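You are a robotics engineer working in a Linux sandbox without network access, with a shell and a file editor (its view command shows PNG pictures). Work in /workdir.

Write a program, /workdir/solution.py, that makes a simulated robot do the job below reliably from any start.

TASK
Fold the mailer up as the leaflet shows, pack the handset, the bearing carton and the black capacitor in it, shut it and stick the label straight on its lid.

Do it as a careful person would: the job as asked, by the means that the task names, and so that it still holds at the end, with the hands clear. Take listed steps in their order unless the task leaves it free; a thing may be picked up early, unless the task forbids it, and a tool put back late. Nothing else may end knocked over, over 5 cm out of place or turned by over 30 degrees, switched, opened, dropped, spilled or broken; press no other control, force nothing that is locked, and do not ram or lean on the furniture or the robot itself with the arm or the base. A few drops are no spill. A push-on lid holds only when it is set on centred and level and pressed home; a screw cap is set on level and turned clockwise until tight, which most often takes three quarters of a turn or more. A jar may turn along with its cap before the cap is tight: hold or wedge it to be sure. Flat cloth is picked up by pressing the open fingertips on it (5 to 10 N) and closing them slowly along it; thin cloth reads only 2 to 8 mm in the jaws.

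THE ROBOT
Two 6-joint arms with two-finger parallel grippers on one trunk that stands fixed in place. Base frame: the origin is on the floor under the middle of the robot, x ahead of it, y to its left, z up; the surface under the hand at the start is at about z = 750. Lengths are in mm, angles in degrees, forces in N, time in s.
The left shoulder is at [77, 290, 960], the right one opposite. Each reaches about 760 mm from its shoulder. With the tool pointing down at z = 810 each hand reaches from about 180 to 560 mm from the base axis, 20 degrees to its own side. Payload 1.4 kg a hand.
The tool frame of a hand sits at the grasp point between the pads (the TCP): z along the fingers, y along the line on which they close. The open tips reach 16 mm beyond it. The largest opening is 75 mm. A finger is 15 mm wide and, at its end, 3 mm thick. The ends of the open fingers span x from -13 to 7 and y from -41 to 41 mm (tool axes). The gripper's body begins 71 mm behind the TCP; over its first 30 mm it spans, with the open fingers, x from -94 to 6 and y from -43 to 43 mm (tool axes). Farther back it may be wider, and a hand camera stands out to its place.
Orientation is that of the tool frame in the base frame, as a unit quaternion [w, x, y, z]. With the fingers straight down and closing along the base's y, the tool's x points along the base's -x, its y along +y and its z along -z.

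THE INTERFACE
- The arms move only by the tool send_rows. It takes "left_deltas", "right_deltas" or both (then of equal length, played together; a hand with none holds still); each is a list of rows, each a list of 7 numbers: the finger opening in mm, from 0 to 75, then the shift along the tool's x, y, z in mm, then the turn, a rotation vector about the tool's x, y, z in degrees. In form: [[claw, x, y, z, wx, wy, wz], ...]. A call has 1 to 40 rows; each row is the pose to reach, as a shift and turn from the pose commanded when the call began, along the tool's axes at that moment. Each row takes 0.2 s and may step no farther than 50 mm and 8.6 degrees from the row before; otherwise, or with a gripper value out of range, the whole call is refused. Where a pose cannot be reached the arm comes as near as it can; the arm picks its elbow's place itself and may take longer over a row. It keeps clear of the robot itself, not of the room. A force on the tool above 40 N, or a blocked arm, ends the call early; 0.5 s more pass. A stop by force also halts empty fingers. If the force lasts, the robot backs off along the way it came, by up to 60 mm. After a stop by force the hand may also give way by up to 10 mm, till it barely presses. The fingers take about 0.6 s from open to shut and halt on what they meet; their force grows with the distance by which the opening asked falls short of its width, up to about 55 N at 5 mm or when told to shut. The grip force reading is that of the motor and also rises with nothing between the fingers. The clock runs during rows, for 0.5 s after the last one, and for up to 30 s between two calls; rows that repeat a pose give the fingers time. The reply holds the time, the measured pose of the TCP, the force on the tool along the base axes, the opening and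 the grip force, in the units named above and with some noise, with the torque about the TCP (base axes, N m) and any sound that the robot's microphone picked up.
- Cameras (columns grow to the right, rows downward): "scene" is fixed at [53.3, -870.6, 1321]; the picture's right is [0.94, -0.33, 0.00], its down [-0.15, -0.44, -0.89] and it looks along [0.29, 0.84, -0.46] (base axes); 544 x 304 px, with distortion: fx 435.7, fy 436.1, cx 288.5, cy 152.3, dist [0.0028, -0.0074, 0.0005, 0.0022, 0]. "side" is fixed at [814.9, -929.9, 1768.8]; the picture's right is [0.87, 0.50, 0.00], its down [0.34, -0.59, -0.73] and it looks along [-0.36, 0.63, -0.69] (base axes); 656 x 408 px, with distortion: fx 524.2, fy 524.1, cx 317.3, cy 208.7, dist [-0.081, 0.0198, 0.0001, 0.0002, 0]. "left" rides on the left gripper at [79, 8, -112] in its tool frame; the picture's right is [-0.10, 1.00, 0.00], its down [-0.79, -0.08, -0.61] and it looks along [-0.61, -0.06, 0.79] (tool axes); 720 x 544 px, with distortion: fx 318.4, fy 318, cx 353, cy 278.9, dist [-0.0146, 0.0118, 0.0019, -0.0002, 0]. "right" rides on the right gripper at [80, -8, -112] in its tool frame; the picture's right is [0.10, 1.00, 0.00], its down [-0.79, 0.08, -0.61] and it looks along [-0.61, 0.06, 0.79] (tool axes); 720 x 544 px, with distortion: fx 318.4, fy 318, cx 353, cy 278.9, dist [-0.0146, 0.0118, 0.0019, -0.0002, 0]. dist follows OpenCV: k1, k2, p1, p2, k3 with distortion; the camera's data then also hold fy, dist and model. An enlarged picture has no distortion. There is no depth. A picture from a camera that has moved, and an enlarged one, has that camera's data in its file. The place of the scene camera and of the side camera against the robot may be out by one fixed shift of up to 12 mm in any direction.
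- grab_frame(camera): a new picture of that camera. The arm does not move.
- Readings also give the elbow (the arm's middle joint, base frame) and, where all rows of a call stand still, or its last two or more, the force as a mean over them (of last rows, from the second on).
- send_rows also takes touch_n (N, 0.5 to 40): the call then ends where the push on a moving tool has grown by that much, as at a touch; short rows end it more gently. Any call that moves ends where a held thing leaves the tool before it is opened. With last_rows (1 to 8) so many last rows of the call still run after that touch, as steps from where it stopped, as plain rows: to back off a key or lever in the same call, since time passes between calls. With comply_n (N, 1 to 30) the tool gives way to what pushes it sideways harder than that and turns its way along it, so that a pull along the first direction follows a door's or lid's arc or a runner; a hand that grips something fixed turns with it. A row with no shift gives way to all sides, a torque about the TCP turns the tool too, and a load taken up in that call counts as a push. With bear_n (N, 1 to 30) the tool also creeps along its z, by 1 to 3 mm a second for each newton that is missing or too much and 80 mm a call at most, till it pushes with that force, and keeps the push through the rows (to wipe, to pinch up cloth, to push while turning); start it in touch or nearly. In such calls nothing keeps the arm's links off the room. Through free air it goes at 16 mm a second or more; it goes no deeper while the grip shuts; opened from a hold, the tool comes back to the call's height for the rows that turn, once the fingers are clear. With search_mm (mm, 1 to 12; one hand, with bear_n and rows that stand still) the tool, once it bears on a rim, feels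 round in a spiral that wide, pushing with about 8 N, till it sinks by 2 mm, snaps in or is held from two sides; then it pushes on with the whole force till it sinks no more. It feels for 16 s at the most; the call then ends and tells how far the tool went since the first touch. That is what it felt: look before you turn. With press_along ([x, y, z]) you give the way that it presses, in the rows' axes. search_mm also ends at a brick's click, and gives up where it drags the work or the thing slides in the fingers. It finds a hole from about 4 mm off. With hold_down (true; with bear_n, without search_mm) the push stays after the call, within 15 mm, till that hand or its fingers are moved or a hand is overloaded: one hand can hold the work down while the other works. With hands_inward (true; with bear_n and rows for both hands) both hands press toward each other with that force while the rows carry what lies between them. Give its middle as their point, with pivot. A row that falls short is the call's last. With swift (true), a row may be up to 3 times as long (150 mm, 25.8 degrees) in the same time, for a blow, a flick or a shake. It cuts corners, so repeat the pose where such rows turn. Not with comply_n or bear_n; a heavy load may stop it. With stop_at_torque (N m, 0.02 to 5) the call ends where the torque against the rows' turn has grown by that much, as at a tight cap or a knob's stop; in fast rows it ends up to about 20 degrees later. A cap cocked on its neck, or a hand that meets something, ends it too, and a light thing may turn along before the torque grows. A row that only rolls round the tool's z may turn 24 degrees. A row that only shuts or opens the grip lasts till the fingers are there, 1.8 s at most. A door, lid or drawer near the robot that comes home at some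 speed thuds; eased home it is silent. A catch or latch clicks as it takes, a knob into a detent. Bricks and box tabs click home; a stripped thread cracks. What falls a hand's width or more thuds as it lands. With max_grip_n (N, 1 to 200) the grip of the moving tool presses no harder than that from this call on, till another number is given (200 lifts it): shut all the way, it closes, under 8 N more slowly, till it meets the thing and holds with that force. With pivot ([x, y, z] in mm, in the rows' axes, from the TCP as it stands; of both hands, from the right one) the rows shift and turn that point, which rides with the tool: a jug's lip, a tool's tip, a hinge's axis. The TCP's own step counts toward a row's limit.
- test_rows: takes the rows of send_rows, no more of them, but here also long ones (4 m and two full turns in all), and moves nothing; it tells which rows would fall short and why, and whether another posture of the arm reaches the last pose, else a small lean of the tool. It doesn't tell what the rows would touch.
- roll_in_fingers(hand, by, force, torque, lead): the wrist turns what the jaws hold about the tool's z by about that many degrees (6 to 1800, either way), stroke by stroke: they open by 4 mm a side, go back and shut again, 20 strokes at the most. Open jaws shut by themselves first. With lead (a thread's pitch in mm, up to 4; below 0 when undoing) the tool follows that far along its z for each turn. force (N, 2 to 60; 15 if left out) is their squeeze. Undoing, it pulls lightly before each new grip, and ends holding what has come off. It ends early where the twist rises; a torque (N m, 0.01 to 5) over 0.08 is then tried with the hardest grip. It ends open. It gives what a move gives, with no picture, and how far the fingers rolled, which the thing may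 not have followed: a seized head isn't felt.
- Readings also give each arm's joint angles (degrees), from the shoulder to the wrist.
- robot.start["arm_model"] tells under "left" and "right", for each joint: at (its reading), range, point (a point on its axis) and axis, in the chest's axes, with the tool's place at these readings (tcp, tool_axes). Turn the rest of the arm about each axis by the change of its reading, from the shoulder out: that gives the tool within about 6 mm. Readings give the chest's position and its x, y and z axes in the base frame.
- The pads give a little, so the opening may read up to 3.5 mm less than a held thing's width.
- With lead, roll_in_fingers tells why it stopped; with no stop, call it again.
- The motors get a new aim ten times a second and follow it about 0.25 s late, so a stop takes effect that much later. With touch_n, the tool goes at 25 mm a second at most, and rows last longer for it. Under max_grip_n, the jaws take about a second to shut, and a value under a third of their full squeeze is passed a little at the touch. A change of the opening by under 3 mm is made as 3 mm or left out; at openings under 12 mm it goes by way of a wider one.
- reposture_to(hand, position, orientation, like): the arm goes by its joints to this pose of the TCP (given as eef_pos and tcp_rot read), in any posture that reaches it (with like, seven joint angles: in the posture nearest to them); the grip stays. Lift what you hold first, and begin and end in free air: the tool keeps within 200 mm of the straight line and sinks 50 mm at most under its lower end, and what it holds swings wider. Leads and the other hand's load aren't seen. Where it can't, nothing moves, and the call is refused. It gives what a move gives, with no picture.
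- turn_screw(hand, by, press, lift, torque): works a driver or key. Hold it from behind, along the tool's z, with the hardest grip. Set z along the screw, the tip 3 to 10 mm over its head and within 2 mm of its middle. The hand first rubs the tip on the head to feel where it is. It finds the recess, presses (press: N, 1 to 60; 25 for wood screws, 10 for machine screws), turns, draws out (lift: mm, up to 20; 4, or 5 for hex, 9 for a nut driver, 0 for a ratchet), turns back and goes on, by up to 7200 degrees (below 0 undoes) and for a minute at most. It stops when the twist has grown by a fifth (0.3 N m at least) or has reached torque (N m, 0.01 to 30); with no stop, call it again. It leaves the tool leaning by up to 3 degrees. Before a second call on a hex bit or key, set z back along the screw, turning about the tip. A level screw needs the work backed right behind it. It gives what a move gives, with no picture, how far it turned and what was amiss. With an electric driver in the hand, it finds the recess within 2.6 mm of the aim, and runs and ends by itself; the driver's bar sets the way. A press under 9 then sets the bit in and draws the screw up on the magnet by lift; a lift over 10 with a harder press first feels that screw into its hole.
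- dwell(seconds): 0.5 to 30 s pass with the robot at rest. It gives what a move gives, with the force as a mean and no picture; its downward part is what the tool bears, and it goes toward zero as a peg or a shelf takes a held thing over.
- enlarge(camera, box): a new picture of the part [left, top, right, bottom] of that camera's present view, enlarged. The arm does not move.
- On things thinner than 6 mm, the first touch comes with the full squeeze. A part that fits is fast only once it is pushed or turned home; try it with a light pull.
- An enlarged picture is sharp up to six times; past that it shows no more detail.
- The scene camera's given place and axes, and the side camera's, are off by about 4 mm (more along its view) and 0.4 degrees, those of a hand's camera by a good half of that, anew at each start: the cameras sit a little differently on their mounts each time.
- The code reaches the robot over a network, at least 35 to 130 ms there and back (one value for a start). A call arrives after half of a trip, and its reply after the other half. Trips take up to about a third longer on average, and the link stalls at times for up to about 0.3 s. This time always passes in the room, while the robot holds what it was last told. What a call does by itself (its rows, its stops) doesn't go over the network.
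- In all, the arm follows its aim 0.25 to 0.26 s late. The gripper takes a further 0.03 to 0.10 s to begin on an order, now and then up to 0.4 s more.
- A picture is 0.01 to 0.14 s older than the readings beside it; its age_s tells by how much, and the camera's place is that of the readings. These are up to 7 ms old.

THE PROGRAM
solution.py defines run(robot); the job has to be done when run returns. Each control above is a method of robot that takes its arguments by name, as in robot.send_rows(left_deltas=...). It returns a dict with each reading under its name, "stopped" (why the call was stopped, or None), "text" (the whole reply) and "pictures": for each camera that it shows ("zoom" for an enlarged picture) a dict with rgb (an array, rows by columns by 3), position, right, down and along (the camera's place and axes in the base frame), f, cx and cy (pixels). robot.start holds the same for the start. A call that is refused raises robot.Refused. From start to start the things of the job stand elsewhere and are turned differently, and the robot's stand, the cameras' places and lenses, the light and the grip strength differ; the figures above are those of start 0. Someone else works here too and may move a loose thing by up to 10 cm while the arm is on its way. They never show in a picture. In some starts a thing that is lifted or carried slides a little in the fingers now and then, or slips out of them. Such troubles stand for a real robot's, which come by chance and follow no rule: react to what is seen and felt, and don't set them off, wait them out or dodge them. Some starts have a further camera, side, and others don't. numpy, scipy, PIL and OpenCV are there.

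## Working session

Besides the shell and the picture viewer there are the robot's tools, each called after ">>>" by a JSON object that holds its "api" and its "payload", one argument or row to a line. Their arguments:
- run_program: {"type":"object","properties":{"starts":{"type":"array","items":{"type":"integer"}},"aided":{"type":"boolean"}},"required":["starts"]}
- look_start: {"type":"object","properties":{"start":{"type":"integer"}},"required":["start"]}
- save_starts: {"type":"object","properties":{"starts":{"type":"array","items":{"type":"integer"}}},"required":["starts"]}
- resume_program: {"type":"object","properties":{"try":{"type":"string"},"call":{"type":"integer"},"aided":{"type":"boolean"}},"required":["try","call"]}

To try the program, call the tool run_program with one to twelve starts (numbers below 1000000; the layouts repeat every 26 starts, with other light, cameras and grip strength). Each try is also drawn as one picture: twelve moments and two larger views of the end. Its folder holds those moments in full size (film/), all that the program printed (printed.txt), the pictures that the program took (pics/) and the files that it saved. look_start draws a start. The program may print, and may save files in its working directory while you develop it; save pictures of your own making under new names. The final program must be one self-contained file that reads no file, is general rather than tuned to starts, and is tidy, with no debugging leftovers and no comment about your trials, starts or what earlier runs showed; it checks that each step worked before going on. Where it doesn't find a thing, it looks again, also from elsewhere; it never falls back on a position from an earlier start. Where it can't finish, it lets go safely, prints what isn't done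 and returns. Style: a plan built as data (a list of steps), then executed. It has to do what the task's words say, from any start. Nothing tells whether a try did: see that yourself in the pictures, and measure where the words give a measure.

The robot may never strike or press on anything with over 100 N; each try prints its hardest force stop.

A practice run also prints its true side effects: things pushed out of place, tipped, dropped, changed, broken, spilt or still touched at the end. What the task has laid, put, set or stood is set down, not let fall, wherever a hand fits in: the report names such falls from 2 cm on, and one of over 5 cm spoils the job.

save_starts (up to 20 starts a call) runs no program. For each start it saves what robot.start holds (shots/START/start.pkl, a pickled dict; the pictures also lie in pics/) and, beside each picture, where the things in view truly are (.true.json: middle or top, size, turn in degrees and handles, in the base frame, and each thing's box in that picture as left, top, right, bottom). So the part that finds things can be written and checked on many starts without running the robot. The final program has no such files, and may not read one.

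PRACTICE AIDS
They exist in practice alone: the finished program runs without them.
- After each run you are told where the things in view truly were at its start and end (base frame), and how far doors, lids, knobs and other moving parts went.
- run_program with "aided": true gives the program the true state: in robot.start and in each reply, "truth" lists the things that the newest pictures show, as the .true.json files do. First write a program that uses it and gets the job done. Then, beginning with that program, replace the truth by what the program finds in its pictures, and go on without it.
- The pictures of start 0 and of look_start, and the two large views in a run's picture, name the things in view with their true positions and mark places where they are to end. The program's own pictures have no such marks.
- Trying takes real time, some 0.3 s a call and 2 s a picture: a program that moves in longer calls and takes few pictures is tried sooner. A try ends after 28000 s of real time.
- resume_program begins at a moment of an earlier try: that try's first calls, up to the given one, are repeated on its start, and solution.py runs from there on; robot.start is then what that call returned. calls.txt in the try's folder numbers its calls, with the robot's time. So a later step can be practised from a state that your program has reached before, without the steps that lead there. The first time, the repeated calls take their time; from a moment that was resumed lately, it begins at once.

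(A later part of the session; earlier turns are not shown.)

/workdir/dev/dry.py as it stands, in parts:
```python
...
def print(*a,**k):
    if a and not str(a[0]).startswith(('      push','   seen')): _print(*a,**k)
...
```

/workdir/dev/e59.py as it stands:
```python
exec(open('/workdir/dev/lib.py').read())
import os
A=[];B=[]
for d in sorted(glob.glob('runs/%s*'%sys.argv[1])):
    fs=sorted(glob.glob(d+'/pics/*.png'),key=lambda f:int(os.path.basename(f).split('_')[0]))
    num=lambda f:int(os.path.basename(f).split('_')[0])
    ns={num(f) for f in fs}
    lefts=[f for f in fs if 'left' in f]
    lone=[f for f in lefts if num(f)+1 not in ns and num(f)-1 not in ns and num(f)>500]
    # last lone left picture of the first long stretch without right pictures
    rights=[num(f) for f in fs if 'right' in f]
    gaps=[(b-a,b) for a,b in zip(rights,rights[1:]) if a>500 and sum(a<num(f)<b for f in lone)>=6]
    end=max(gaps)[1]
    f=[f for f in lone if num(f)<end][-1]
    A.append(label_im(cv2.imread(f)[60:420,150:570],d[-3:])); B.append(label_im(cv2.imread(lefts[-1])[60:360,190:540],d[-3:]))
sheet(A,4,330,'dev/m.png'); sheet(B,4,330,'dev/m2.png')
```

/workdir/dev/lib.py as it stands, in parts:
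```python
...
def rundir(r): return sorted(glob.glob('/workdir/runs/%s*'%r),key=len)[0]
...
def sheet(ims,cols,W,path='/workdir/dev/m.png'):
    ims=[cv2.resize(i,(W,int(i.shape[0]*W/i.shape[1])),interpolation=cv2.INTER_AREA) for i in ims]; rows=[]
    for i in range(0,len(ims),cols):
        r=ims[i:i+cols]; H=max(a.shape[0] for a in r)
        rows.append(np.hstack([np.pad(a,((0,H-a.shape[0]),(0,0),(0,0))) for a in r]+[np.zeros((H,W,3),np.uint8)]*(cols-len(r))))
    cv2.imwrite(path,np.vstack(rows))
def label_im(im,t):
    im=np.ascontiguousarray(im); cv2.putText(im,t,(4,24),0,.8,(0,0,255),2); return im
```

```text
truly, at the start (base frame, mm): mailer middle [324.0, -119.0, 763.0], turned -74.0 degrees; handset middle [429.0, 160.0, 770.0], turned -55.0 degrees; mailer inside top [328.0, -118.0, 764.0], turned -74.0 degrees; bearing carton middle [404.0, 250.0, 770.0], turned -71.0 degrees; black capacitor middle [237.0, 290.0, 771.0], turned 93.0 degrees; label middle [377.0, -410.0, 837.0], turned -90.0 degrees; mailer left inner wall middle [274.0, 57.0, 763.0], turned to -0.0 degrees (shut 90.0, open 0.0); mailer left wall top middle [283.0, 26.0, 763.0], turned to -0.0 degrees (shut 90.0, open 0.0); mailer left back ear middle [376.0, 9.0, 763.0], turned to 0.0 degrees (shut 90.0, open 0.0); mailer left outer wall middle [292.0, -6.0, 763.0], turned to 0.0 degrees (shut 90.0, open 0.0); mailer front wall middle [241.0, -143.0, 763.0], turned to 0.0 degrees (shut 90.0, open 0.0); mailer left front ear middle [212.0, -38.0, 763.0], turned to -0.0 degrees (shut 90.0, open 0.0); mailer left lid wing middle [464.0, 26.0, 763.0], turned to 0.0 degrees (shut 90.0, open 0.0); mailer right front ear middle [272.0, -246.0, 763.0], turned to -0.0 degrees (shut 90.0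, open 0.0); mailer back wall middle [408.0, -95.0, 763.0], turned to -0.0 degrees (shut 90.0, open 0.0); mailer right outer wall middle [356.0, -231.0, 763.0], turned to 0.0 degrees (shut 90.0, open 0.0)
truly, at the end (base frame, mm): mailer middle [445.0, -29.0, 763.0], turned -96.0 degrees; handset middle [448.0, -26.0, 772.0], turned -96.0 degrees; mailer inside top [449.0, -29.0, 764.0], turned -96.0 degrees; bearing carton middle [439.0, -77.0, 772.0], turned 0.0 degrees; black capacitor middle [456.0, 16.0, 773.0], turned -13.0 degrees; label middle [441.0, -49.0, 824.0], turned -96.0 degrees; label feeder middle [410.0, -410.0, 799.0], turned -90.0 degrees; mailer right wall top middle [437.0, -112.0, 825.0], turned to 87.9 degrees (shut 90.0, open 0.0); mailer right front ear middle [405.0, -109.0, 793.0], turned to 89.5 degrees (shut 90.0, open 0.0); mailer right outer wall middle [437.0, -115.0, 794.0], turned to 89.6 degrees (shut 90.0, open 0.0); mailer right inner wall middle [437.0, -110.0, 795.0], turned to 91.8 degrees (shut 90.0, open 0.0); mailer right lid wing middle [438.0, -106.0, 800.0], turned to 90.6 degrees (shut 90.0, open 0.0); mailer right back ear middle [468.0, -115.0, 792.0], turned to 89.5 degrees (shut 90.0, open 0.0); mailer left wall top middle [453.0, 54.0, 825.0], turned to 87.6 degrees (shut 90.0, open 0.0); mailer left front ear middle [422.0, 57.0, 793.0], turned to 89.5 degrees (shut 90.0, open 0.0); mailer left outer wall middle [454.0, 57.0, 794.0], turned to 89.6 degrees (shut 90.0, open 0.0)
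truly, parts that move: mailer left inner wall turns from 90 (shut) to 0 (open) degrees: -0 at the start, -0 to 100.4 on the way, 91.7 at the end; mailer left wall top turns from 90 (shut) to 0 (open) degrees: -0 at the start, -0 to 100.8 on the way, 87.6 at the end; mailer left back ear turns from 90 (shut) to 0 (open) degrees: 0 at the start, -14.6 to 153.5 on the way, 89.5 at the end; mailer left outer wall turns from 90 (shut) to 0 (open) degrees: 0 at the start, -0.1 to 90.4 on the way, 89.6 at the end; mailer front wall turns from 90 (shut) to 0 (open) degrees: 0 at the start, -5.9 to 144.8 on the way, 89.4 at the end; mailer left front ear turns from 90 (shut) to 0 (open) degrees: -0 at the start, -8 to 155.2 on the way, 89.5 at the end; mailer left lid wing turns from 90 (shut) to 0 (open) degrees: 0 at the start, -9.2 to 157.1 on the way, 91.1 at the end; mailer right front ear turns from 90 (shut) to 0 (open) degrees: -0 at the start, -0.9 to 152.4 on the way, 89.5 at the end
The mailer is folded, packed, shut and labelled.

start 450: the program ran to its end; ended at 1081 s after 1209 calls; force stops 0; side effects: none; picture: runs/120_start450/film.png
truly, at the start (base frame, mm): mailer middle [437.0, -40.0, 763.0], turned -90.0 degrees; handset middle [471.0, 241.0, 770.0], turned -63.0 degrees; mailer inside top [441.0, -40.0, 764.0], turned -90.0 degrees; bearing carton middle [366.0, 227.0, 770.0], turned -124.0 degrees; black capacitor middle [369.0, 316.0, 771.0], turned -37.0 degrees; label middle [477.0, -360.0, 837.0], turned -90.0 degrees; mailer right front ear middle [352.0, -148.0, 763.0], turned to -0.0 degrees (shut 90.0, open 0.0); mailer front wall middle [350.0, -40.0, 763.0], turned to 0.0 degrees (shut 90.0, open 0.0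); mailer left front ear middle [352.0, 68.0, 763.0], turned to -0.0 degrees (shut 90.0, open 0.0); mailer right outer wall middle [437.0, -157.0, 763.0], turned to 0.0 degrees (shut 90.0, open 0.0); mailer left inner wall middle [437.0, 143.0, 763.0], turned to -0.0 degrees (shut 90.0, open 0.0); mailer right wall top middle [437.0, -190.0, 763.0], turned to -0.0 degrees (shut 90.0, open 0.0); mailer left wall top middle [437.0, 110.0, 763.0], turned to -0.0 degrees (shut 90.0, open 0.0); mailer left outer wall middle [437.0, 77.0, 763.0], turned to 0.0 degrees (shut 90.0, open 0.0); mailer right inner wall middle [437.0, -223.0, 763.0], turned to -0.0 degrees (shut 90.0, open 0.0); mailer right back ear middle [522.0, -148.0, 763.0], turned to 0.0 degrees (shut 90.0, open 0.0)
truly, at the end (base frame, mm): mailer middle [428.0, 25.0, 763.0], turned -90.0 degrees; handset middle [426.0, 28.0, 772.0], turned -89.0 degrees; mailer inside top [432.0, 25.0, 764.0], turned -90.0 degrees; bearing carton middle [428.0, -20.0, 772.0], turned -173.0 degrees; black capacitor middle [430.0, 70.0, 773.0], turned -6.0 degrees; label middle [427.0, 8.0, 824.0], turned -90.0 degrees; label feeder middle [510.0, -360.0, 799.0], turned -90.0 degrees; mailer left wall top middle [427.0, 109.0, 825.0], turned to 87.7 degrees (shut 90.0, open 0.0); mailer left front ear middle [396.0, 109.0, 793.0], turned to 89.5 degrees (shut 90.0, open 0.0); mailer left outer wall middle [427.0, 111.0, 794.0], turned to 89.6 degrees (shut 90.0, open 0.0); mailer left inner wall middle [427.0, 106.0, 795.0], turned to 91.7 degrees (shut 90.0, open 0.0); mailer left lid wing middle [427.0, 103.0, 800.0], turned to 90.4 degrees (shut 90.0, open 0.0); mailer left back ear middle [458.0, 109.0, 792.0],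 turned to 89.5 degrees (shut 90.0, open 0.0); mailer right wall top middle [428.0, -59.0, 825.0], turned to 87.8 degrees (shut 90.0, open 0.0); mailer right front ear middle [396.0, -59.0, 793.0], turned to 89.5 degrees (shut 90.0, open 0.0); mailer right outer wall middle [428.0, -61.0, 794.0], turned to 89.6 degrees (shut 90.0, open 0.0)
truly, parts that move: mailer right front ear turns from 90 (shut) to 0 (open) degrees: -0 at the start, -1.3 to 153.1 on the way, 89.5 at the end; mailer front wall turns from 90 (shut) to 0 (open) degrees: 0 at the start, -6.4 to 143.5 on the way, 89.4 at the end; mailer left front ear turns from 90 (shut) to 0 (open) degrees: -0 at the start, -6.4 to 151.1 on the way, 89.5 at the end; mailer right outer wall turns from 90 (shut) to 0 (open) degrees: 0 at the start, 0 to 90.4 on the way, 89.6 at the end; mailer left inner wall turns from 90 (shut) to 0 (open) degrees: -0 at the start, -0 to 107 on the way, 91.7 at the end; mailer right wall top turns from 90 (shut) to 0 (open) degrees: -0 at the start, -0 to 100.7 on the way, 87.8 at the end; mailer left wall top turns from 90 (shut) to 0 (open) degrees: -0 at the start, -0 to 102.4 on the way, 87.7 at the end; mailer left outer wall turns from 90 (shut) to 0 (open) degrees: 0 at the start, -0.2 to 90.4 on the way, 89.6 at the end
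The mailer is folded, packed, shut and labelled.

start 451: the program ran to its end; ended at 1028 s after 1178 calls; force stops 0; side effects: none; picture: runs/120_start451/film.png
truly, at the start (base frame, mm): mailer middle [487.0, 10.0, 763.0], turned -90.0 degrees; handset middle [569.0, 306.0, 770.0], turned -87.0 degrees; mailer inside top [491.0, 10.0, 764.0], turned -90.0 degrees; bearing carton middle [369.0, 386.0, 770.0], turned 125.0 degrees; black capacitor middle [472.0, 387.0, 771.0], turned -39.0 degrees; label middle [527.0, -310.0, 837.0], turned -90.0 degrees; label feeder middle [560.0, -310.0, 799.0], turned -90.0 degrees; mailer right inner wall middle [487.0, -173.0, 763.0], turned to -0.0 degrees (shut 90.0, open 0.0); mailer right front ear middle [402.0, -98.0, 763.0], turned to -0.0 degrees (shut 90.0, open 0.0); mailer right wall top middle [487.0, -140.0, 763.0], turned to -0.0 degrees (shut 90.0, open 0.0); mailer right outer wall middle [487.0, -107.0, 763.0], turned to 0.0 degrees (shut 90.0, open 0.0)
truly, at the end (base frame, mm): mailer middle [426.0, -2.0, 763.0], turned -88.0 degrees; handset middle [426.0, -1.0, 772.0], turned -89.0 degrees; mailer inside top [430.0, -2.0, 764.0], turned -88.0 degrees; bearing carton middle [427.0, -47.0, 772.0], turned -172.0 degrees; black capacitor middle [429.0, 46.0, 773.0], turned -5.0 degrees; label middle [428.0, -17.0, 824.0], turned -89.0 degrees; label feeder middle [560.0, -310.0, 799.0], turned -90.0 degrees; mailer right wall top middle [428.0, -86.0, 825.0], turned to 87.5 degrees (shut 90.0, open 0.0); mailer left wall top middle [424.0, 82.0, 825.0], turned to 87.6 degrees (shut 90.0, open 0.0); mailer left front ear middle [392.0, 81.0, 793.0], turned to 89.5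 degrees (shut 90.0, open 0.0); mailer right outer wall middle [428.0, -88.0, 794.0], turned to 89.6 degrees (shut 90.0, open 0.0); mailer left outer wall middle [424.0, 84.0, 794.0], turned to 89.6 degrees (shut 90.0, open 0.0); mailer right inner wall middle [428.0, -83.0, 795.0], turned to 92.2 degrees (shut 90.0, open 0.0); mailer left inner wall middle [424.0, 79.0, 795.0], turned to 91.8 degrees (shut 90.0, open 0.0); mailer right lid wing middle [428.0, -79.0, 800.0], turned to 90.2 degrees (shut 90.0, open 0.0); mailer left lid wing middle [424.0, 74.0, 800.0], turned to 92.8 degrees (shut 90.0, open 0.0)
truly, parts that move: mailer right inner wall turns from 90 (shut) to 0 (open) degrees: -0 at the start, -0 to 108.1 on the way, 92.2 at the end; mailer right front ear turns from 90 (shut) to 0 (open) degrees: -0 at the start, -1 to 151.2 on the way, 89.5 at the end; mailer right wall top turns from 90 (shut) to 0 (open) degrees: -0 at the start, -0 to 101.8 on the way, 87.5 at the end; mailer right outer wall turns from 90 (shut) to 0 (open) degrees: 0 at the start, 0 to 90.4 on the way, 89.6 at the end; mailer right back ear turns from 90 (shut) to 0 (open) degrees: 0 at the start, -4.6 to 153.6 on the way, 89.5 at the end; mailer left inner wall turns from 90 (shut) to 0 (open) degrees: -0 at the start, -0 to 108.3 on the way, 91.8 at the end; mailer left wall top turns from 90 (shut) to 0 (open) degrees: -0 at the start, -0 to 103.1 on the way, 87.6 at the end; mailer left front ear turns from 90 (shut) to 0 (open) degrees: -0 at the start, -6.3 to 152.3 on the way, 89.5 at the end
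The mailer is folded, packed, shut and labelled.

start 452: the program ran to its end; ended at 1054 s after 1243 calls; force stops 0; side effects: none; picture: runs/120_start452/film.png
truly, at the start (base frame, mm): mailer middle [465.0, -100.0, 763.0], turned -54.0 degrees; handset middle [456.0, 294.0, 770.0], turned -12.0 degrees; mailer inside top [468.0, -98.0, 764.0], turned -54.0 degrees; bearing carton middle [353.0, 157.0, 770.0], turned -61.0 degrees; black capacitor middle [438.0, 197.0, 771.0], turned -100.0 degrees; label middle [477.0, -410.0, 837.0], turned -90.0 degrees; mailer left inner wall middle [357.0, 48.0, 763.0], turned to -0.0 degrees (shut 90.0, open 0.0); mailer left wall top middle [376.0, 21.0, 763.0], turned to -0.0 degrees (shut 90.0, open 0.0); mailer left outer wall middle [396.0, -6.0, 763.0], turned to 0.0 degrees (shut 90.0, open 0.0); label feeder middle [510.0, -410.0, 799.0], turned -90.0 degrees; mailer left back ear middle [470.0, 38.0, 763.0], turned to 0.0 degrees (shut 90.0, open 0.0); mailer left front ear middle [332.0, -63.0, 763.0], turned to -0.0 degrees (shut 90.0, open 0.0); mailer left lid wing middle [546.0, 84.0, 763.0], turned to 0.0 degrees (shut 90.0, open 0.0); mailer right front ear middle [460.0, -238.0, 763.0], turned to -0.0 degrees (shut 90.0, open 0.0); mailer back wall middle [535.0, -49.0, 763.0], turned to -0.0 degrees (shut 90.0, open 0.0); mailer front wall middle [395.0, -151.0, 763.0], turned to 0.0 degrees (shut 90.0, open 0.0)
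truly, at the end (base frame, mm): mailer middle [436.0, -32.0, 763.0], turned -93.0 degrees; handset middle [435.0, -28.0, 772.0], turned -93.0 degrees; mailer inside top [440.0, -32.0, 764.0], turned -93.0 degrees; bearing carton middle [432.0, -78.0, 772.0], turned 4.0 degrees; black capacitor middle [445.0, 14.0, 773.0], turned -10.0 degrees; label middle [432.0, -49.0, 824.0], turned -93.0 degrees; label feeder middle [510.0, -410.0, 799.0], turned -90.0 degrees; mailer right wall top middle [432.0, -115.0, 825.0], turned to 87.9 degrees (shut 90.0, open 0.0); mailer right front ear middle [400.0, -114.0, 793.0], turned to 89.5 degrees (shut 90.0, open 0.0); mailer right outer wall middle [432.0, -118.0, 794.0], turned to 89.6 degrees (shut 90.0, open 0.0); mailer right inner wall middle [432.0, -113.0, 795.0], turned to 91.9 degrees (shut 90.0, open 0.0); mailer right lid wing middle [432.0, -110.0, 800.0], turned to 88.6 degrees (shut 90.0, open 0.0); mailer right back ear middle [463.0, -117.0, 792.0], turned to 89.5 degrees (shut 90.0, open 0.0); mailer left wall top middle [440.0, 52.0, 825.0], turned to 87.8 degrees (shut 90.0, open 0.0); mailer left front ear middle [409.0, 53.0, 793.0], turned to 89.5 degrees (shut 90.0, open 0.0); mailer left outer wall middle [441.0, 54.0, 794.0], turned to 89.6 degrees (shut 90.0, open 0.0)
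truly, parts that move: mailer left inner wall turns from 90 (shut) to 0 (open) degrees: -0 at the start, -0 to 107.3 on the way, 91.6 at the end; mailer left wall top turns from 90 (shut) to 0 (open) degrees: -0 at the start, -0 to 103.1 on the way, 87.8 at the end; mailer left outer wall turns from 90 (shut) to 0 (open) degrees: 0 at the start, -0.4 to 90.4 on the way, 89.6 at the end; mailer left back ear turns from 90 (shut) to 0 (open) degrees: 0 at the start, -13.6 to 153.7 on the way, 89.5 at the end; mailer left front ear turns from 90 (shut) to 0 (open) degrees: -0 at the start, -6.7 to 153.1 on the way, 89.5 at the end; mailer left lid wing turns from 90 (shut) to 0 (open) degrees: 0 at the start, -9 to 157.7 on the way, 92.5 at the end; mailer right front ear turns from 90 (shut) to 0 (open) degrees: -0 at the start, -6.5 to 151.4 on the way, 89.5 at the end; mailer back wall turns from 90 (shut) to 0 (open) degrees: -0 at the start, -1.2 to 130.8 on the way, 90.7 at the end
The mailer is folded, packed, shut and labelled.

start 453: the program ran to its end; ended at 1070 s after 1247 calls; force stops 0; side effects: none; picture: runs/120_start453/film.png
truly, at the start (base frame, mm): mailer middle [337.0, 60.0, 763.0], turned -90.0 degrees; handset middle [429.0, 310.0, 770.0], turned -55.0 degrees; mailer inside top [341.0, 60.0, 764.0], turned -90.0 degrees; bearing carton middle [250.0, 394.0, 770.0], turned -24.0 degrees; black capacitor middle [382.0, 426.0, 771.0], turned 103.0 degrees; label middle [377.0, -260.0, 837.0], turned -90.0 degrees; mailer front wall middle [250.0, 60.0, 763.0], turned to 0.0 degrees (shut 90.0, open 0.0); mailer right front ear middle [252.0, -48.0, 763.0], turned to -0.0 degrees (shut 90.0, open 0.0); mailer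 right outer wall middle [337.0, -57.0, 763.0], turned to 0.0 degrees (shut 90.0, open 0.0); mailer right wall top middle [337.0, -90.0, 763.0], turned to -0.0 degrees (shut 90.0, open 0.0); mailer right inner wall middle [337.0, -123.0, 763.0], turned to -0.0 degrees (shut 90.0, open 0.0); mailer right back ear middle [422.0, -48.0, 763.0], turned to 0.0 degrees (shut 90.0, open 0.0); mailer back wall middle [424.0, 60.0, 763.0], turned to -0.0 degrees (shut 90.0, open 0.0); packing board middle [419.0, 60.0, 756.0], turned -90.0 degrees; mailer left front ear middle [252.0, 168.0, 763.0], turned to -0.0 degrees (shut 90.0, open 0.0); mailer left inner wall middle [337.0, 243.0, 763.0], turned to -0.0 degrees (shut 90.0, open 0.0)
truly, at the end (base frame, mm): mailer middle [428.0, 3.0, 763.0], turned -89.0 degrees; handset middle [427.0, 6.0, 772.0], turned -89.0 degrees; mailer inside top [432.0, 3.0, 764.0], turned -89.0 degrees; bearing carton middle [427.0, -44.0, 772.0], turned 7.0 degrees; black capacitor middle [426.0, 49.0, 773.0], turned -6.0 degrees; label middle [430.0, -16.0, 824.0], turned -89.0 degrees; label feeder middle [411.0, -260.0, 799.0], turned -90.0 degrees; new armature middle [469.0, -660.0, 828.0], turned -90.0 degrees; mailer left wall top middle [427.0, 87.0, 825.0], turned to 87.4 degrees (shut 90.0, open 0.0); wooden armature block middle [469.0, -660.0, 762.0], turned -90.0 degrees; mailer right wall top middle [429.0, -81.0, 825.0], turned to 87.4 degrees (shut 90.0, open 0.0); mailer left front ear middle [395.0, 86.0, 793.0], turned to 89.5 degrees (shut 90.0, open 0.0); mailer right front ear middle [397.0, -81.0, 793.0], turned to 89.5 degrees (shut 90.0, open 0.0); mailer left outer wall middle [426.0, 89.0, 794.0], turned to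 89.6 degrees (shut 90.0, open 0.0); mailer right outer wall middle [429.0, -83.0, 794.0], turned to 89.6 degrees (shut 90.0, open 0.0); mailer left inner wall middle [427.0, 84.0, 795.0], turned to 91.9 degrees (shut 90.0, open 0.0)
truly, parts that move: mailer front wall turns from 90 (shut) to 0 (open) degrees: 0 at the start, -4.6 to 143.6 on the way, 89.3 at the end; mailer right front ear turns from 90 (shut) to 0 (open) degrees: -0 at the start, -1 to 150.2 on the way, 89.5 at the end; mailer right outer wall turns from 90 (shut) to 0 (open) degrees: 0 at the start, 0 to 90.4 on the way, 89.6 at the end; mailer right wall top turns from 90 (shut) to 0 (open) degrees: -0 at the start, -0 to 100.8 on the way, 87.4 at the end; mailer right inner wall turns from 90 (shut) to 0 (open) degrees: -0 at the start, -0 to 106.2 on the way, 92.3 at the end; mailer right back ear turns from 90 (shut) to 0 (open) degrees: 0 at the start, -5.8 to 151.4 on the way, 89.5 at the end; mailer back wall turns from 90 (shut) to 0 (open) degrees: -0 at the start, -1.3 to 124.2 on the way, 91 at the end; mailer left front ear turns from 90 (shut) to 0 (open) degrees: -0 at the start, -6.4 to 154.3 on the way, 89.5 at the end
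The mailer is folded, packed, shut and labelled.

start 454: the program ran to its end; ended at 1095 s after 1245 calls; force stops 0; side effects: none; picture: runs/120_start454/film.png
truly, at the start (base frame, mm): mailer middle [468.0, -72.0, 763.0], turned -161.0 degrees; handset middle [482.0, 153.0, 770.0], turned 61.0 degrees; mailer inside top [469.0, -76.0, 764.0], turned -161.0 degrees; bearing carton middle [261.0, 174.0, 770.0], turned 91.0 degrees; black capacitor middle [294.0, 61.0, 771.0], turned -172.0 degrees; label middle [427.0, -460.0, 837.0], turned -90.0 degrees; mailer right inner wall middle [295.0, -133.0, 763.0], turned to -0.0 degrees (shut 90.0, open 0.0); mailer right wall top middle [326.0, -122.0, 763.0], turned to -0.0 degrees (shut 90.0, open 0.0); mailer right outer wall middle [358.0, -111.0, 763.0], turned to 0.0 degrees (shut 90.0, open 0.0); mailer right front ear middle [338.0, -27.0, 763.0], turned to -0.0 degrees (shut 90.0, open 0.0); mailer right back ear middle [394.0, -188.0, 763.0], turned to 0.0 degrees (shut 90.0, open 0.0); mailer front wall middle [439.0, 10.0, 763.0], turned to 0.0 degrees (shut 90.0, open 0.0); packing board middle [469.0, -140.0, 756.0], turned -90.0 degrees; mailer right lid wing middle [431.0, -270.0, 763.0], turned to 0.0 degrees (shut 90.0, open 0.0); mailer back wall middle [497.0, -154.0, 763.0], turned to -0.0 degrees (shut 90.0, open 0.0); mailer left front ear middle [542.0, 44.0, 763.0], turned to -0.0 degrees (shut 90.0, open 0.0)
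truly, at the end (base frame, mm): mailer middle [445.0, -51.0, 763.0], turned -91.0 degrees; handset middle [450.0, -50.0, 772.0], turned 88.0 degrees; mailer inside top [449.0, -51.0, 764.0], turned -91.0 degrees; bearing carton middle [445.0, -102.0, 772.0], turned -175.0 degrees; black capacitor middle [446.0, -5.0, 773.0], turned 170.0 degrees; label middle [444.0, -70.0, 824.0], turned -92.0 degrees; label feeder middle [460.0, -460.0, 799.0], turned -90.0 degrees; mailer right wall top middle [444.0, -135.0, 825.0], turned to 88.0 degrees (shut 90.0, open 0.0); mailer right front ear middle [412.0, -134.0, 793.0], turned to 89.5 degrees (shut 90.0, open 0.0); mailer right outer wall middle [444.0, -137.0, 794.0], turned to 89.6 degrees (shut 90.0, open 0.0); mailer right inner wall middle [444.0, -132.0, 795.0], turned to 91.7 degrees (shut 90.0, open 0.0); mailer right lid wing middle [444.0, -129.0, 800.0], turned to 88.8 degrees (shut 90.0, open 0.0); mailer right back ear middle [475.0, -135.0, 792.0], turned to 89.5 degrees (shut 90.0, open 0.0); packing board middle [469.0, -140.0, 756.0], turned -90.0 degrees; mailer left wall top middle [447.0, 33.0, 825.0], turned to 87.6 degrees (shut 90.0, open 0.0); mailer left front ear middle [416.0, 33.0, 793.0], turned to 89.5 degrees (shut 90.0, open 0.0)
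truly, parts that move: mailer right inner wall turns from 90 (shut) to 0 (open) degrees: -0 at the start, -0 to 107.8 on the way, 91.7 at the end; mailer right wall top turns from 90 (shut) to 0 (open) degrees: -0 at the start, -0 to 100.8 on the way, 88 at the end; mailer right outer wall turns from 90 (shut) to 0 (open) degrees: 0 at the start, 0 to 90.4 on the way, 89.6 at the end; mailer right front ear turns from 90 (shut) to 0 (open) degrees: -0 at the start, -1.6 to 154.4 on the way, 89.5 at the end; mailer right back ear turns from 90 (shut) to 0 (open) degrees: 0 at the start, -1.9 to 147.7 on the way, 89.5 at the end; mailer front wall turns from 90 (shut) to 0 (open) degrees: 0 at the start, -7.7 to 143.1 on the way, 89.4 at the end; mailer right lid wing turns from 90 (shut) to 0 (open) degrees: 0 at the start, -0.1 to 155 on the way, 88.8 at the end; mailer back wall turns from 90 (shut) to 0 (open) degrees: -0 at the start, -0 to 132.3 on the way, 90.7 at the end
The mailer is folded, packed, shut and labelled.
```

```bash
cd /workdir && cmp solution.py solution.final && cmp solution.py runs/120_start454/solution.py && cmp solution.py runs/119_start430/solution.py && echo same && python3 dev/e59.py 120 && ls -la dev/m.png dev/m2.png && tail -n 3 runs/120_start*/printed.txt
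```

```text
same
-rw-r--r-- 1 agent agent 1610204 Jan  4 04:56 dev/m.png
-rw-r--r-- 1 agent agent 1559187 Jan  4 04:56 dev/m2.png
==> runs/120_start443/printed.txt <==
The mailer is folded, packed, shut and labelled.

==> runs/120_start444/printed.txt <==
The mailer is folded, packed, shut and labelled.

==> runs/120_start445/printed.txt <==
The mailer is folded, packed, shut and labelled.

==> runs/120_start446/printed.txt <==
The mailer is folded, packed, shut and labelled.

==> runs/120_start447/printed.txt <==
The mailer is folded, packed, shut and labelled.

==> runs/120_start448/printed.txt <==
The mailer is folded, packed, shut and labelled.

==> runs/120_start449/printed.txt <==
The mailer is folded, packed, shut and labelled.

==> runs/120_start450/printed.txt <==
The mailer is folded, packed, shut and labelled.

==> runs/120_start451/printed.txt <==
The mailer is folded, packed, shut and labelled.

==> runs/120_start452/printed.txt <==
The mailer is folded, packed, shut and labelled.

==> runs/120_start453/printed.txt <==
The mailer is folded, packed, shut and labelled.

==> runs/120_start454/printed.txt <==
The mailer is folded, packed, shut and labelled.
```

View /workdir/dev/m.png

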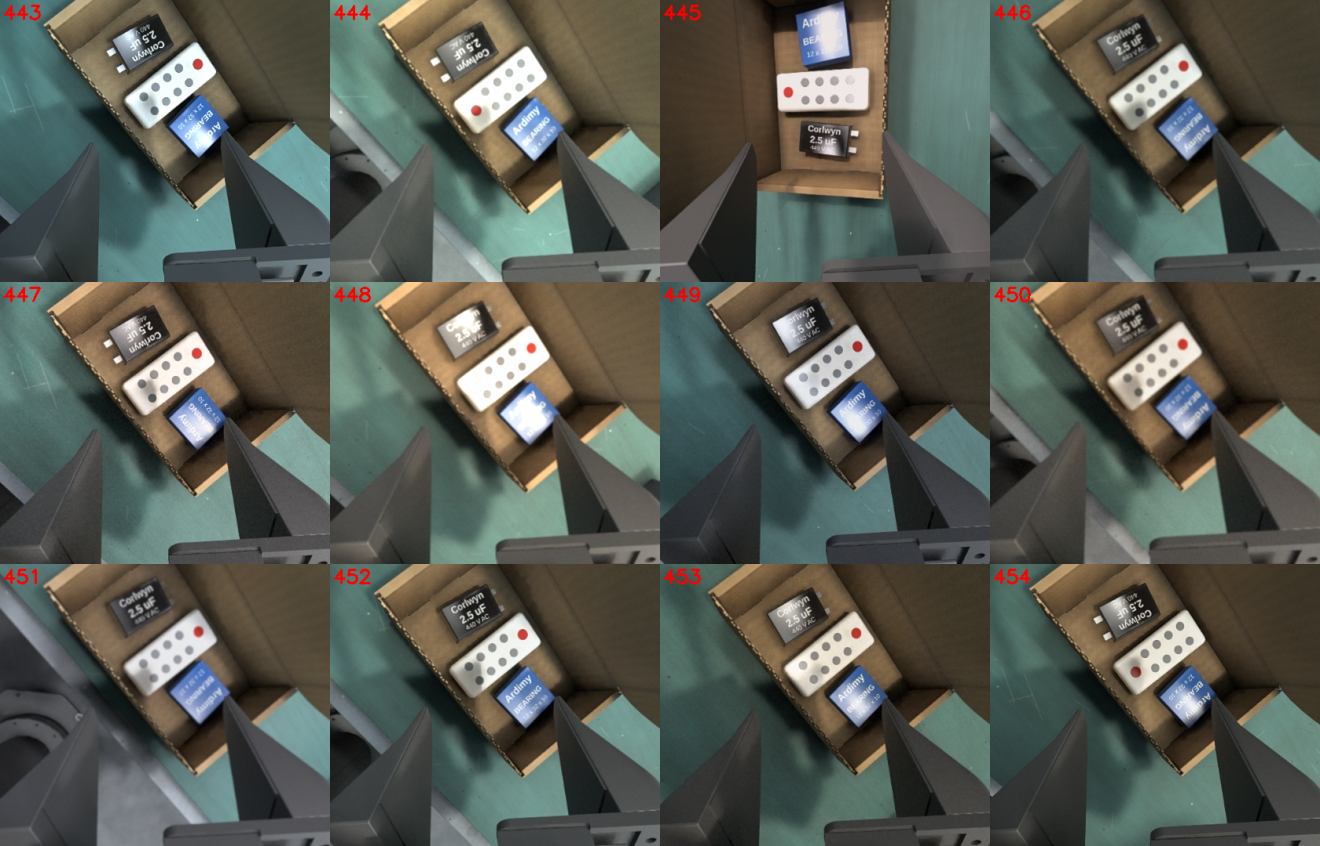

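View /workdir/dev/m2.png

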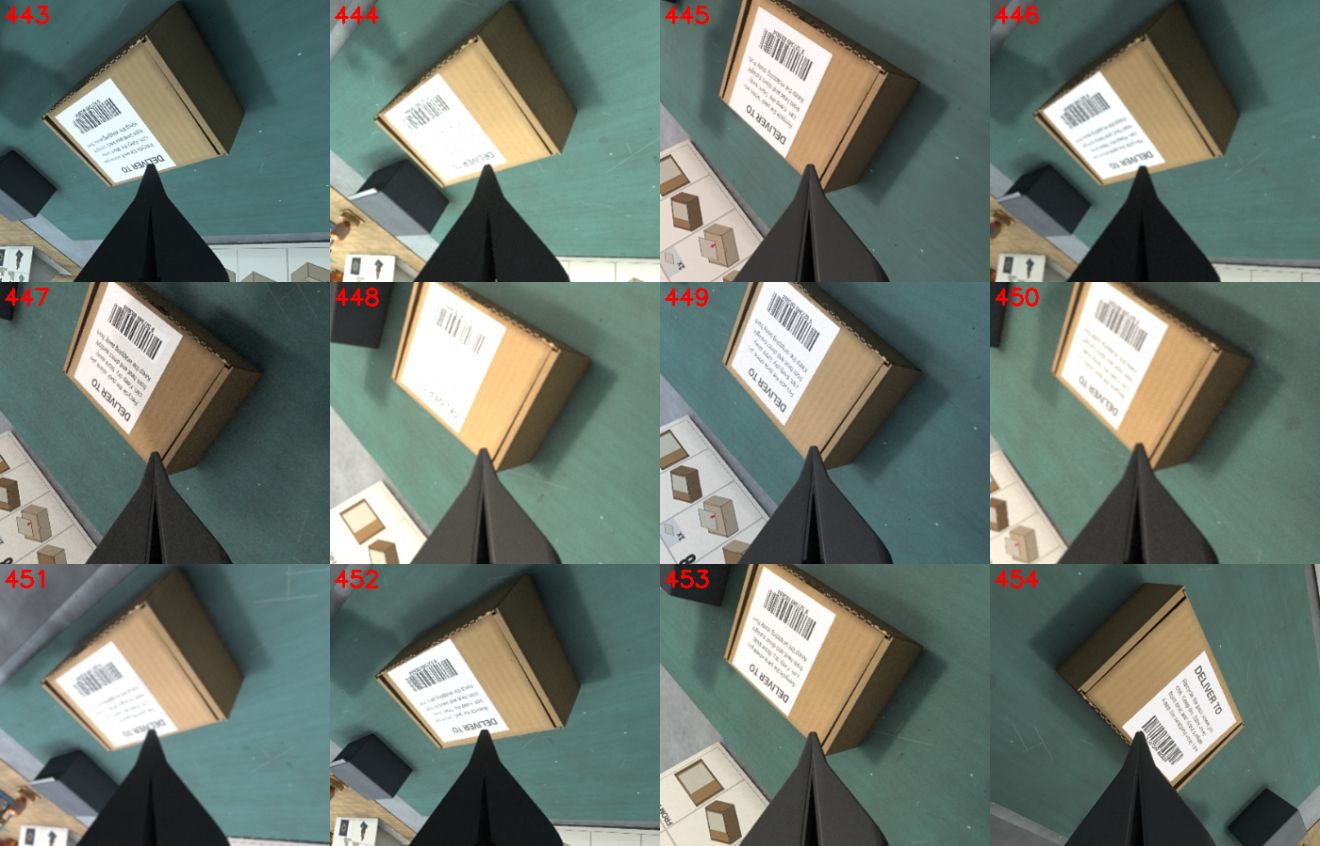

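View /workdir/runs/120_start454/film.png

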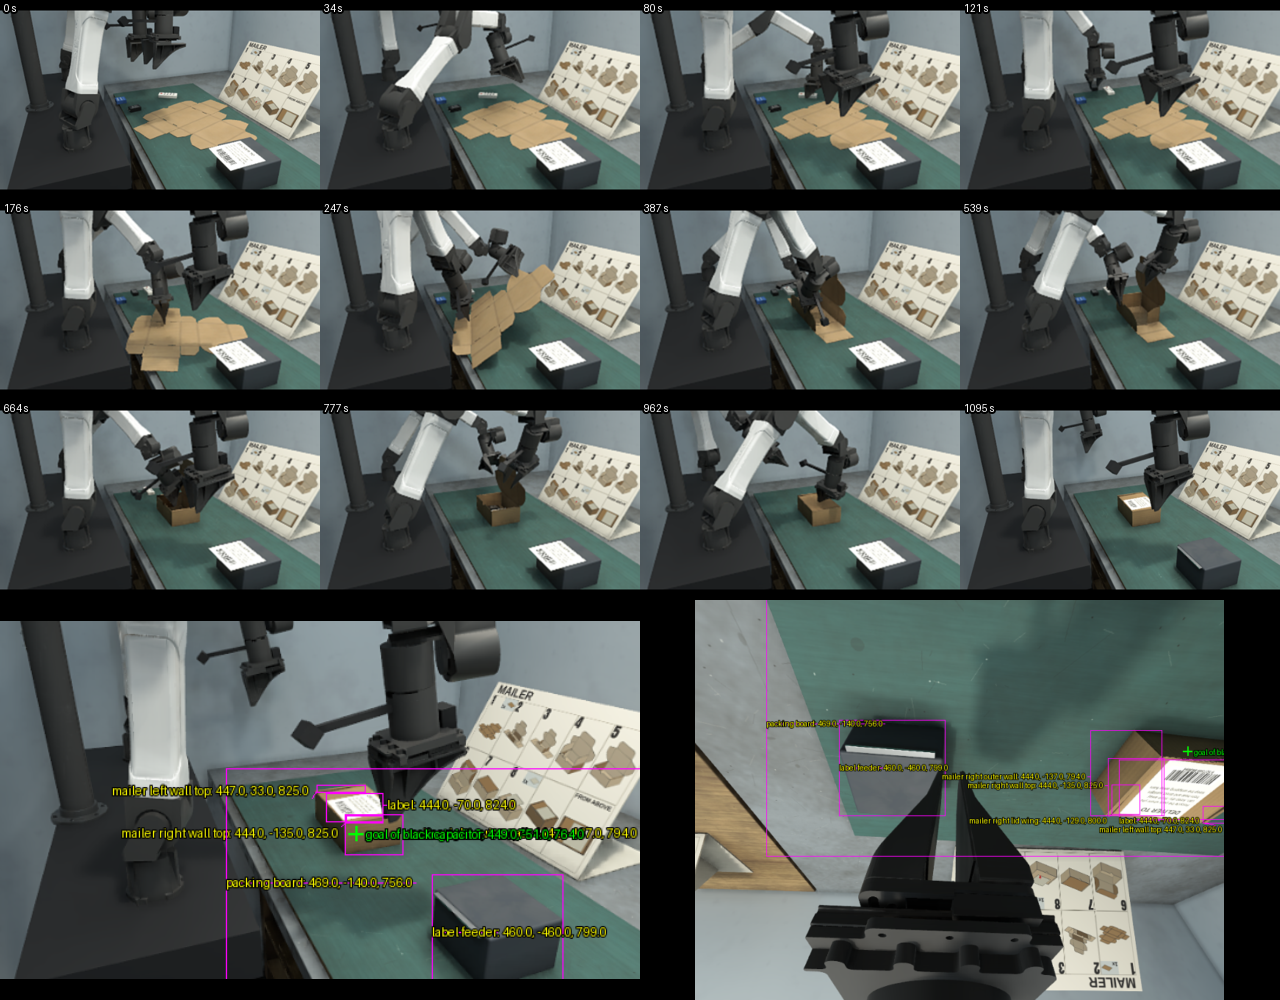

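>>> {"api": "run_program", "payload": {
  "starts": [442,455]
}}

```text
start 442: the program ran to its end; ended at 1027 s after 1175 calls; force stops 0; side effects: none; picture: runs/121_start442/film.png
truly, at the start (base frame, mm): mailer middle [337.0, -90.0, 763.0], turned -90.0 degrees; handset middle [257.0, 289.0, 770.0], turned 30.0 degrees; mailer inside top [341.0, -90.0, 764.0], turned -90.0 degrees; bearing carton middle [340.0, 298.0, 770.0], turned -171.0 degrees; black capacitor middle [414.0, 258.0, 771.0], turned 12.0 degrees; label middle [377.0, -410.0, 837.0], turned -90.0 degrees; mailer front wall middle [250.0, -90.0, 763.0], turned to 0.0 degrees (shut 90.0, open 0.0); mailer right outer wall middle [337.0, -207.0, 763.0], turned to 0.0 degrees (shut 90.0, open 0.0); mailer right front ear middle [252.0, -198.0, 763.0], turned to -0.0 degrees (shut 90.0, open 0.0); mailer back wall middle [424.0, -90.0, 763.0], turned to -0.0 degrees (shut 90.0, open 0.0); mailer right wall top middle [337.0, -240.0, 763.0], turned to -0.0 degrees (shut 90.0, open 0.0); packing board middle [419.0, -90.0, 756.0], turned -90.0 degrees; mailer right back ear middle [422.0, -198.0, 763.0], turned to 0.0 degrees (shut 90.0, open 0.0); mailer left front ear middle [252.0, 18.0, 763.0], turned to -0.0 degrees (shut 90.0, open 0.0); mailer left outer wall middle [337.0, 27.0, 763.0], turned to 0.0 degrees (shut 90.0, open 0.0); mailer right inner wall middle [337.0, -273.0, 763.0], turned to -0.0 degrees (shut 90.0, open 0.0)
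truly, at the end (base frame, mm): mailer middle [421.0, -22.0, 763.0], turned -92.0 degrees; handset middle [421.0, -19.0, 772.0], turned 87.0 degrees; mailer inside top [425.0, -22.0, 764.0], turned -92.0 degrees; bearing carton middle [414.0, -69.0, 772.0], turned -86.0 degrees; black capacitor middle [424.0, 25.0, 773.0], turned -8.0 degrees; label middle [418.0, -39.0, 824.0], turned -92.0 degrees; label feeder middle [410.0, -410.0, 799.0], turned -90.0 degrees; mailer right wall top middle [418.0, -105.0, 825.0], turned to 88.1 degrees (shut 90.0, open 0.0); mailer right front ear middle [386.0, -104.0, 793.0], turned to 89.5 degrees (shut 90.0, open 0.0); mailer right outer wall middle [418.0, -108.0, 794.0], turned to 89.6 degrees (shut 90.0, open 0.0); mailer right inner wall middle [418.0, -103.0, 795.0], turned to 91.7 degrees (shut 90.0, open 0.0); mailer right lid wing middle [418.0, -100.0, 800.0], turned to 88.7 degrees (shut 90.0, open 0.0); mailer left wall top middle [425.0, 62.0, 825.0], turned to 87.6 degrees (shut 90.0, open 0.0); mailer right back ear middle [449.0, -107.0, 792.0], turned to 89.5 degrees (shut 90.0, open 0.0); mailer left front ear middle [393.0, 63.0, 793.0], turned to 89.5 degrees (shut 90.0, open 0.0); mailer left outer wall middle [425.0, 64.0, 794.0], turned to 89.6 degrees (shut 90.0, open 0.0)
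truly, parts that move: mailer front wall turns from 90 (shut) to 0 (open) degrees: 0 at the start, -5.4 to 143.3 on the way, 89.4 at the end; mailer right outer wall turns from 90 (shut) to 0 (open) degrees: 0 at the start, 0 to 90.4 on the way, 89.6 at the end; mailer right front ear turns from 90 (shut) to 0 (open) degrees: -0 at the start, -1.6 to 156 on the way, 89.5 at the end; mailer back wall turns from 90 (shut) to 0 (open) degrees: -0 at the start, -0 to 131.5 on the way, 90.7 at the end; mailer right wall top turns from 90 (shut) to 0 (open) degrees: -0 at the start, -0 to 101.1 on the way, 88.1 at the end; mailer right back ear turns from 90 (shut) to 0 (open) degrees: 0 at the start, -1.2 to 151 on the way, 89.5 at the end; mailer left front ear turns from 90 (shut) to 0 (open) degrees: -0 at the start, -6.4 to 151.4 on the way, 89.5 at the end; mailer left outer wall turns from 90 (shut) to 0 (open) degrees: 0 at the start, -0.4 to 90.4 on the way, 89.6 at the end
The mailer is folded, packed, shut and labelled.

start 455: the program ran to its end; ended at 1037 s after 1247 calls; force stops 0; side effects: none; picture: runs/121_start455/film.png
truly, at the start (base frame, mm): mailer middle [387.0, -40.0, 763.0], turned -90.0 degrees; handset middle [440.0, 227.0, 770.0], turned -10.0 degrees; mailer inside top [391.0, -40.0, 764.0], turned -90.0 degrees; bearing carton middle [280.0, 280.0, 770.0], turned 50.0 degrees; black capacitor middle [284.0, 148.0, 771.0], turned 138.0 degrees; label middle [427.0, -360.0, 837.0], turned -90.0 degrees; mailer right front ear middle [302.0, -148.0, 763.0], turned to -0.0 degrees (shut 90.0, open 0.0); mailer front wall middle [300.0, -40.0, 763.0], turned to 0.0 degrees (shut 90.0, open 0.0); mailer right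 outer wall middle [387.0, -157.0, 763.0], turned to 0.0 degrees (shut 90.0, open 0.0); mailer right wall top middle [387.0, -190.0, 763.0], turned to -0.0 degrees (shut 90.0, open 0.0); mailer right inner wall middle [387.0, -223.0, 763.0], turned to -0.0 degrees (shut 90.0, open 0.0); mailer right back ear middle [472.0, -148.0, 763.0], turned to 0.0 degrees (shut 90.0, open 0.0); mailer back wall middle [474.0, -40.0, 763.0], turned to -0.0 degrees (shut 90.0, open 0.0); mailer left front ear middle [302.0, 68.0, 763.0], turned to -0.0 degrees (shut 90.0, open 0.0); packing board middle [469.0, -40.0, 756.0], turned -90.0 degrees; mailer left inner wall middle [387.0, 143.0, 763.0], turned to -0.0 degrees (shut 90.0, open 0.0)
truly, at the end (base frame, mm): mailer middle [432.0, 28.0, 763.0], turned -89.0 degrees; handset middle [426.0, 31.0, 772.0], turned 92.0 degrees; mailer inside top [436.0, 28.0, 764.0], turned -89.0 degrees; bearing carton middle [428.0, -18.0, 772.0], turned 8.0 degrees; black capacitor middle [423.0, 74.0, 773.0], turned 174.0 degrees; label middle [434.0, 11.0, 824.0], turned -89.0 degrees; label feeder middle [460.0, -360.0, 799.0], turned -90.0 degrees; mailer left wall top middle [431.0, 112.0, 825.0], turned to 87.4 degrees (shut 90.0, open 0.0); mailer left front ear middle [400.0, 111.0, 793.0], turned to 89.5 degrees (shut 90.0, open 0.0); mailer left outer wall middle [431.0, 114.0, 794.0], turned to 89.6 degrees (shut 90.0, open 0.0); mailer left inner wall middle [431.0, 109.0, 795.0], turned to 92.0 degrees (shut 90.0, open 0.0); mailer left lid wing middle [432.0, 105.0, 800.0], turned to 92.0 degrees (shut 90.0, open 0.0); mailer left back ear middle [462.0, 112.0, 792.0], turned to 89.5 degrees (shut 90.0, open 0.0); mailer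 right wall top middle [433.0, -56.0, 825.0], turned to 87.8 degrees (shut 90.0, open 0.0); mailer right front ear middle [402.0, -56.0, 793.0], turned to 89.5 degrees (shut 90.0, open 0.0); mailer right outer wall middle [433.0, -58.0, 794.0], turned to 89.6 degrees (shut 90.0, open 0.0)
truly, parts that move: mailer right front ear turns from 90 (shut) to 0 (open) degrees: -0 at the start, -1.2 to 153.7 on the way, 89.5 at the end; mailer front wall turns from 90 (shut) to 0 (open) degrees: 0 at the start, -6.2 to 143.3 on the way, 89.4 at the end; mailer right outer wall turns from 90 (shut) to 0 (open) degrees: 0 at the start, 0 to 90.4 on the way, 89.6 at the end; mailer right wall top turns from 90 (shut) to 0 (open) degrees: -0 at the start, -0 to 100.8 on the way, 87.8 at the end; mailer right inner wall turns from 90 (shut) to 0 (open) degrees: -0 at the start, -0 to 103.8 on the way, 91.9 at the end; mailer right back ear turns from 90 (shut) to 0 (open) degrees: 0 at the start, -1.3 to 153.4 on the way, 89.5 at the end; mailer back wall turns from 90 (shut) to 0 (open) degrees: -0 at the start, -0 to 132.1 on the way, 90.7 at the end; mailer left front ear turns from 90 (shut) to 0 (open) degrees: -0 at the start, -6.4 to 153.4 on the way, 89.5 at the end
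Trying to clear the space: stopped in row 1 (left hand): the held thing left the tool; the commanded pose is now the measured one
The mailer is folded, packed, shut and labelled.
```

```bash
cd /workdir && for r in $(ls runs | cut -d_ -f1 | sort -u | tail -n 16); do n=0; ok=0; nd=0; dv=0; for d in runs/${r}_*; do n=$((n+1)); grep -q "folded, packed, shut and labelled" $d/printed.txt 2>/dev/null && ok=$((ok+1)); grep -q "Not done" $d/printed.txt 2>/dev/null && nd=$((nd+1)); [ -f $d/detail.txt ] && dv=$((dv+1)); done; echo "run $r: tries $n finished $ok notdone $nd dev $dv"; done
```

```text
run 105: tries 1 finished 0 notdone 0 dev 1
run 106: tries 8 finished 7 notdone 1 dev 8
run 107: tries 1 finished 0 notdone 0 dev 1
run 108: tries 1 finished 0 notdone 1 dev 1
run 109: tries 1 finished 0 notdone 0 dev 1
run 110: tries 12 finished 12 notdone 0 dev 12
run 111: tries 1 finished 0 notdone 0 dev 1
run 112: tries 1 finished 0 notdone 0 dev 1
run 113: tries 12 finished 12 notdone 0 dev 0
run 114: tries 8 finished 8 notdone 0 dev 8
run 115: tries 12 finished 10 notdone 2 dev 0
run 117: tries 1 finished 0 notdone 0 dev 0
run 118: tries 6 finished 0 notdone 0 dev 6
run 119: tries 12 finished 12 notdone 0 dev 0
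run 120: tries 12 finished 12 notdone 0 dev 0
run 121: tries 2 finished 2 notdone 0 dev 0
```

```bash
cd /workdir && python3 dev/e59.py 121 && cat > dev/e79.py <<'EOF'
exec(open('/workdir/dev/lib.py').read())
import os
a,b=cv2.imread('dev/m.png'),cv2.imread('dev/m2.png')
cv2.imwrite('dev/m3.png',np.vstack([a[:,:660],b[:,:660]]))
d=rundir('121_start455')
num=lambda f:int(os.path.basename(f).split('_')[0])
fs=[f for f in sorted(glob.glob(d+'/pics/*left.png'),key=num) if 60<num(f)<190]
print([num(f) for f in fs])
sheet([label_im(cv2.imread(f),str(num(f))) for f in fs[:15]],5,300,'dev/m4.png')
EOF
python3 dev/e79.py; cmp solution.py solution.final && sync && echo unchanged
```

```text
[63, 66, 84, 87, 122, 127, 131, 162, 166, 175, 178]
unchanged
```

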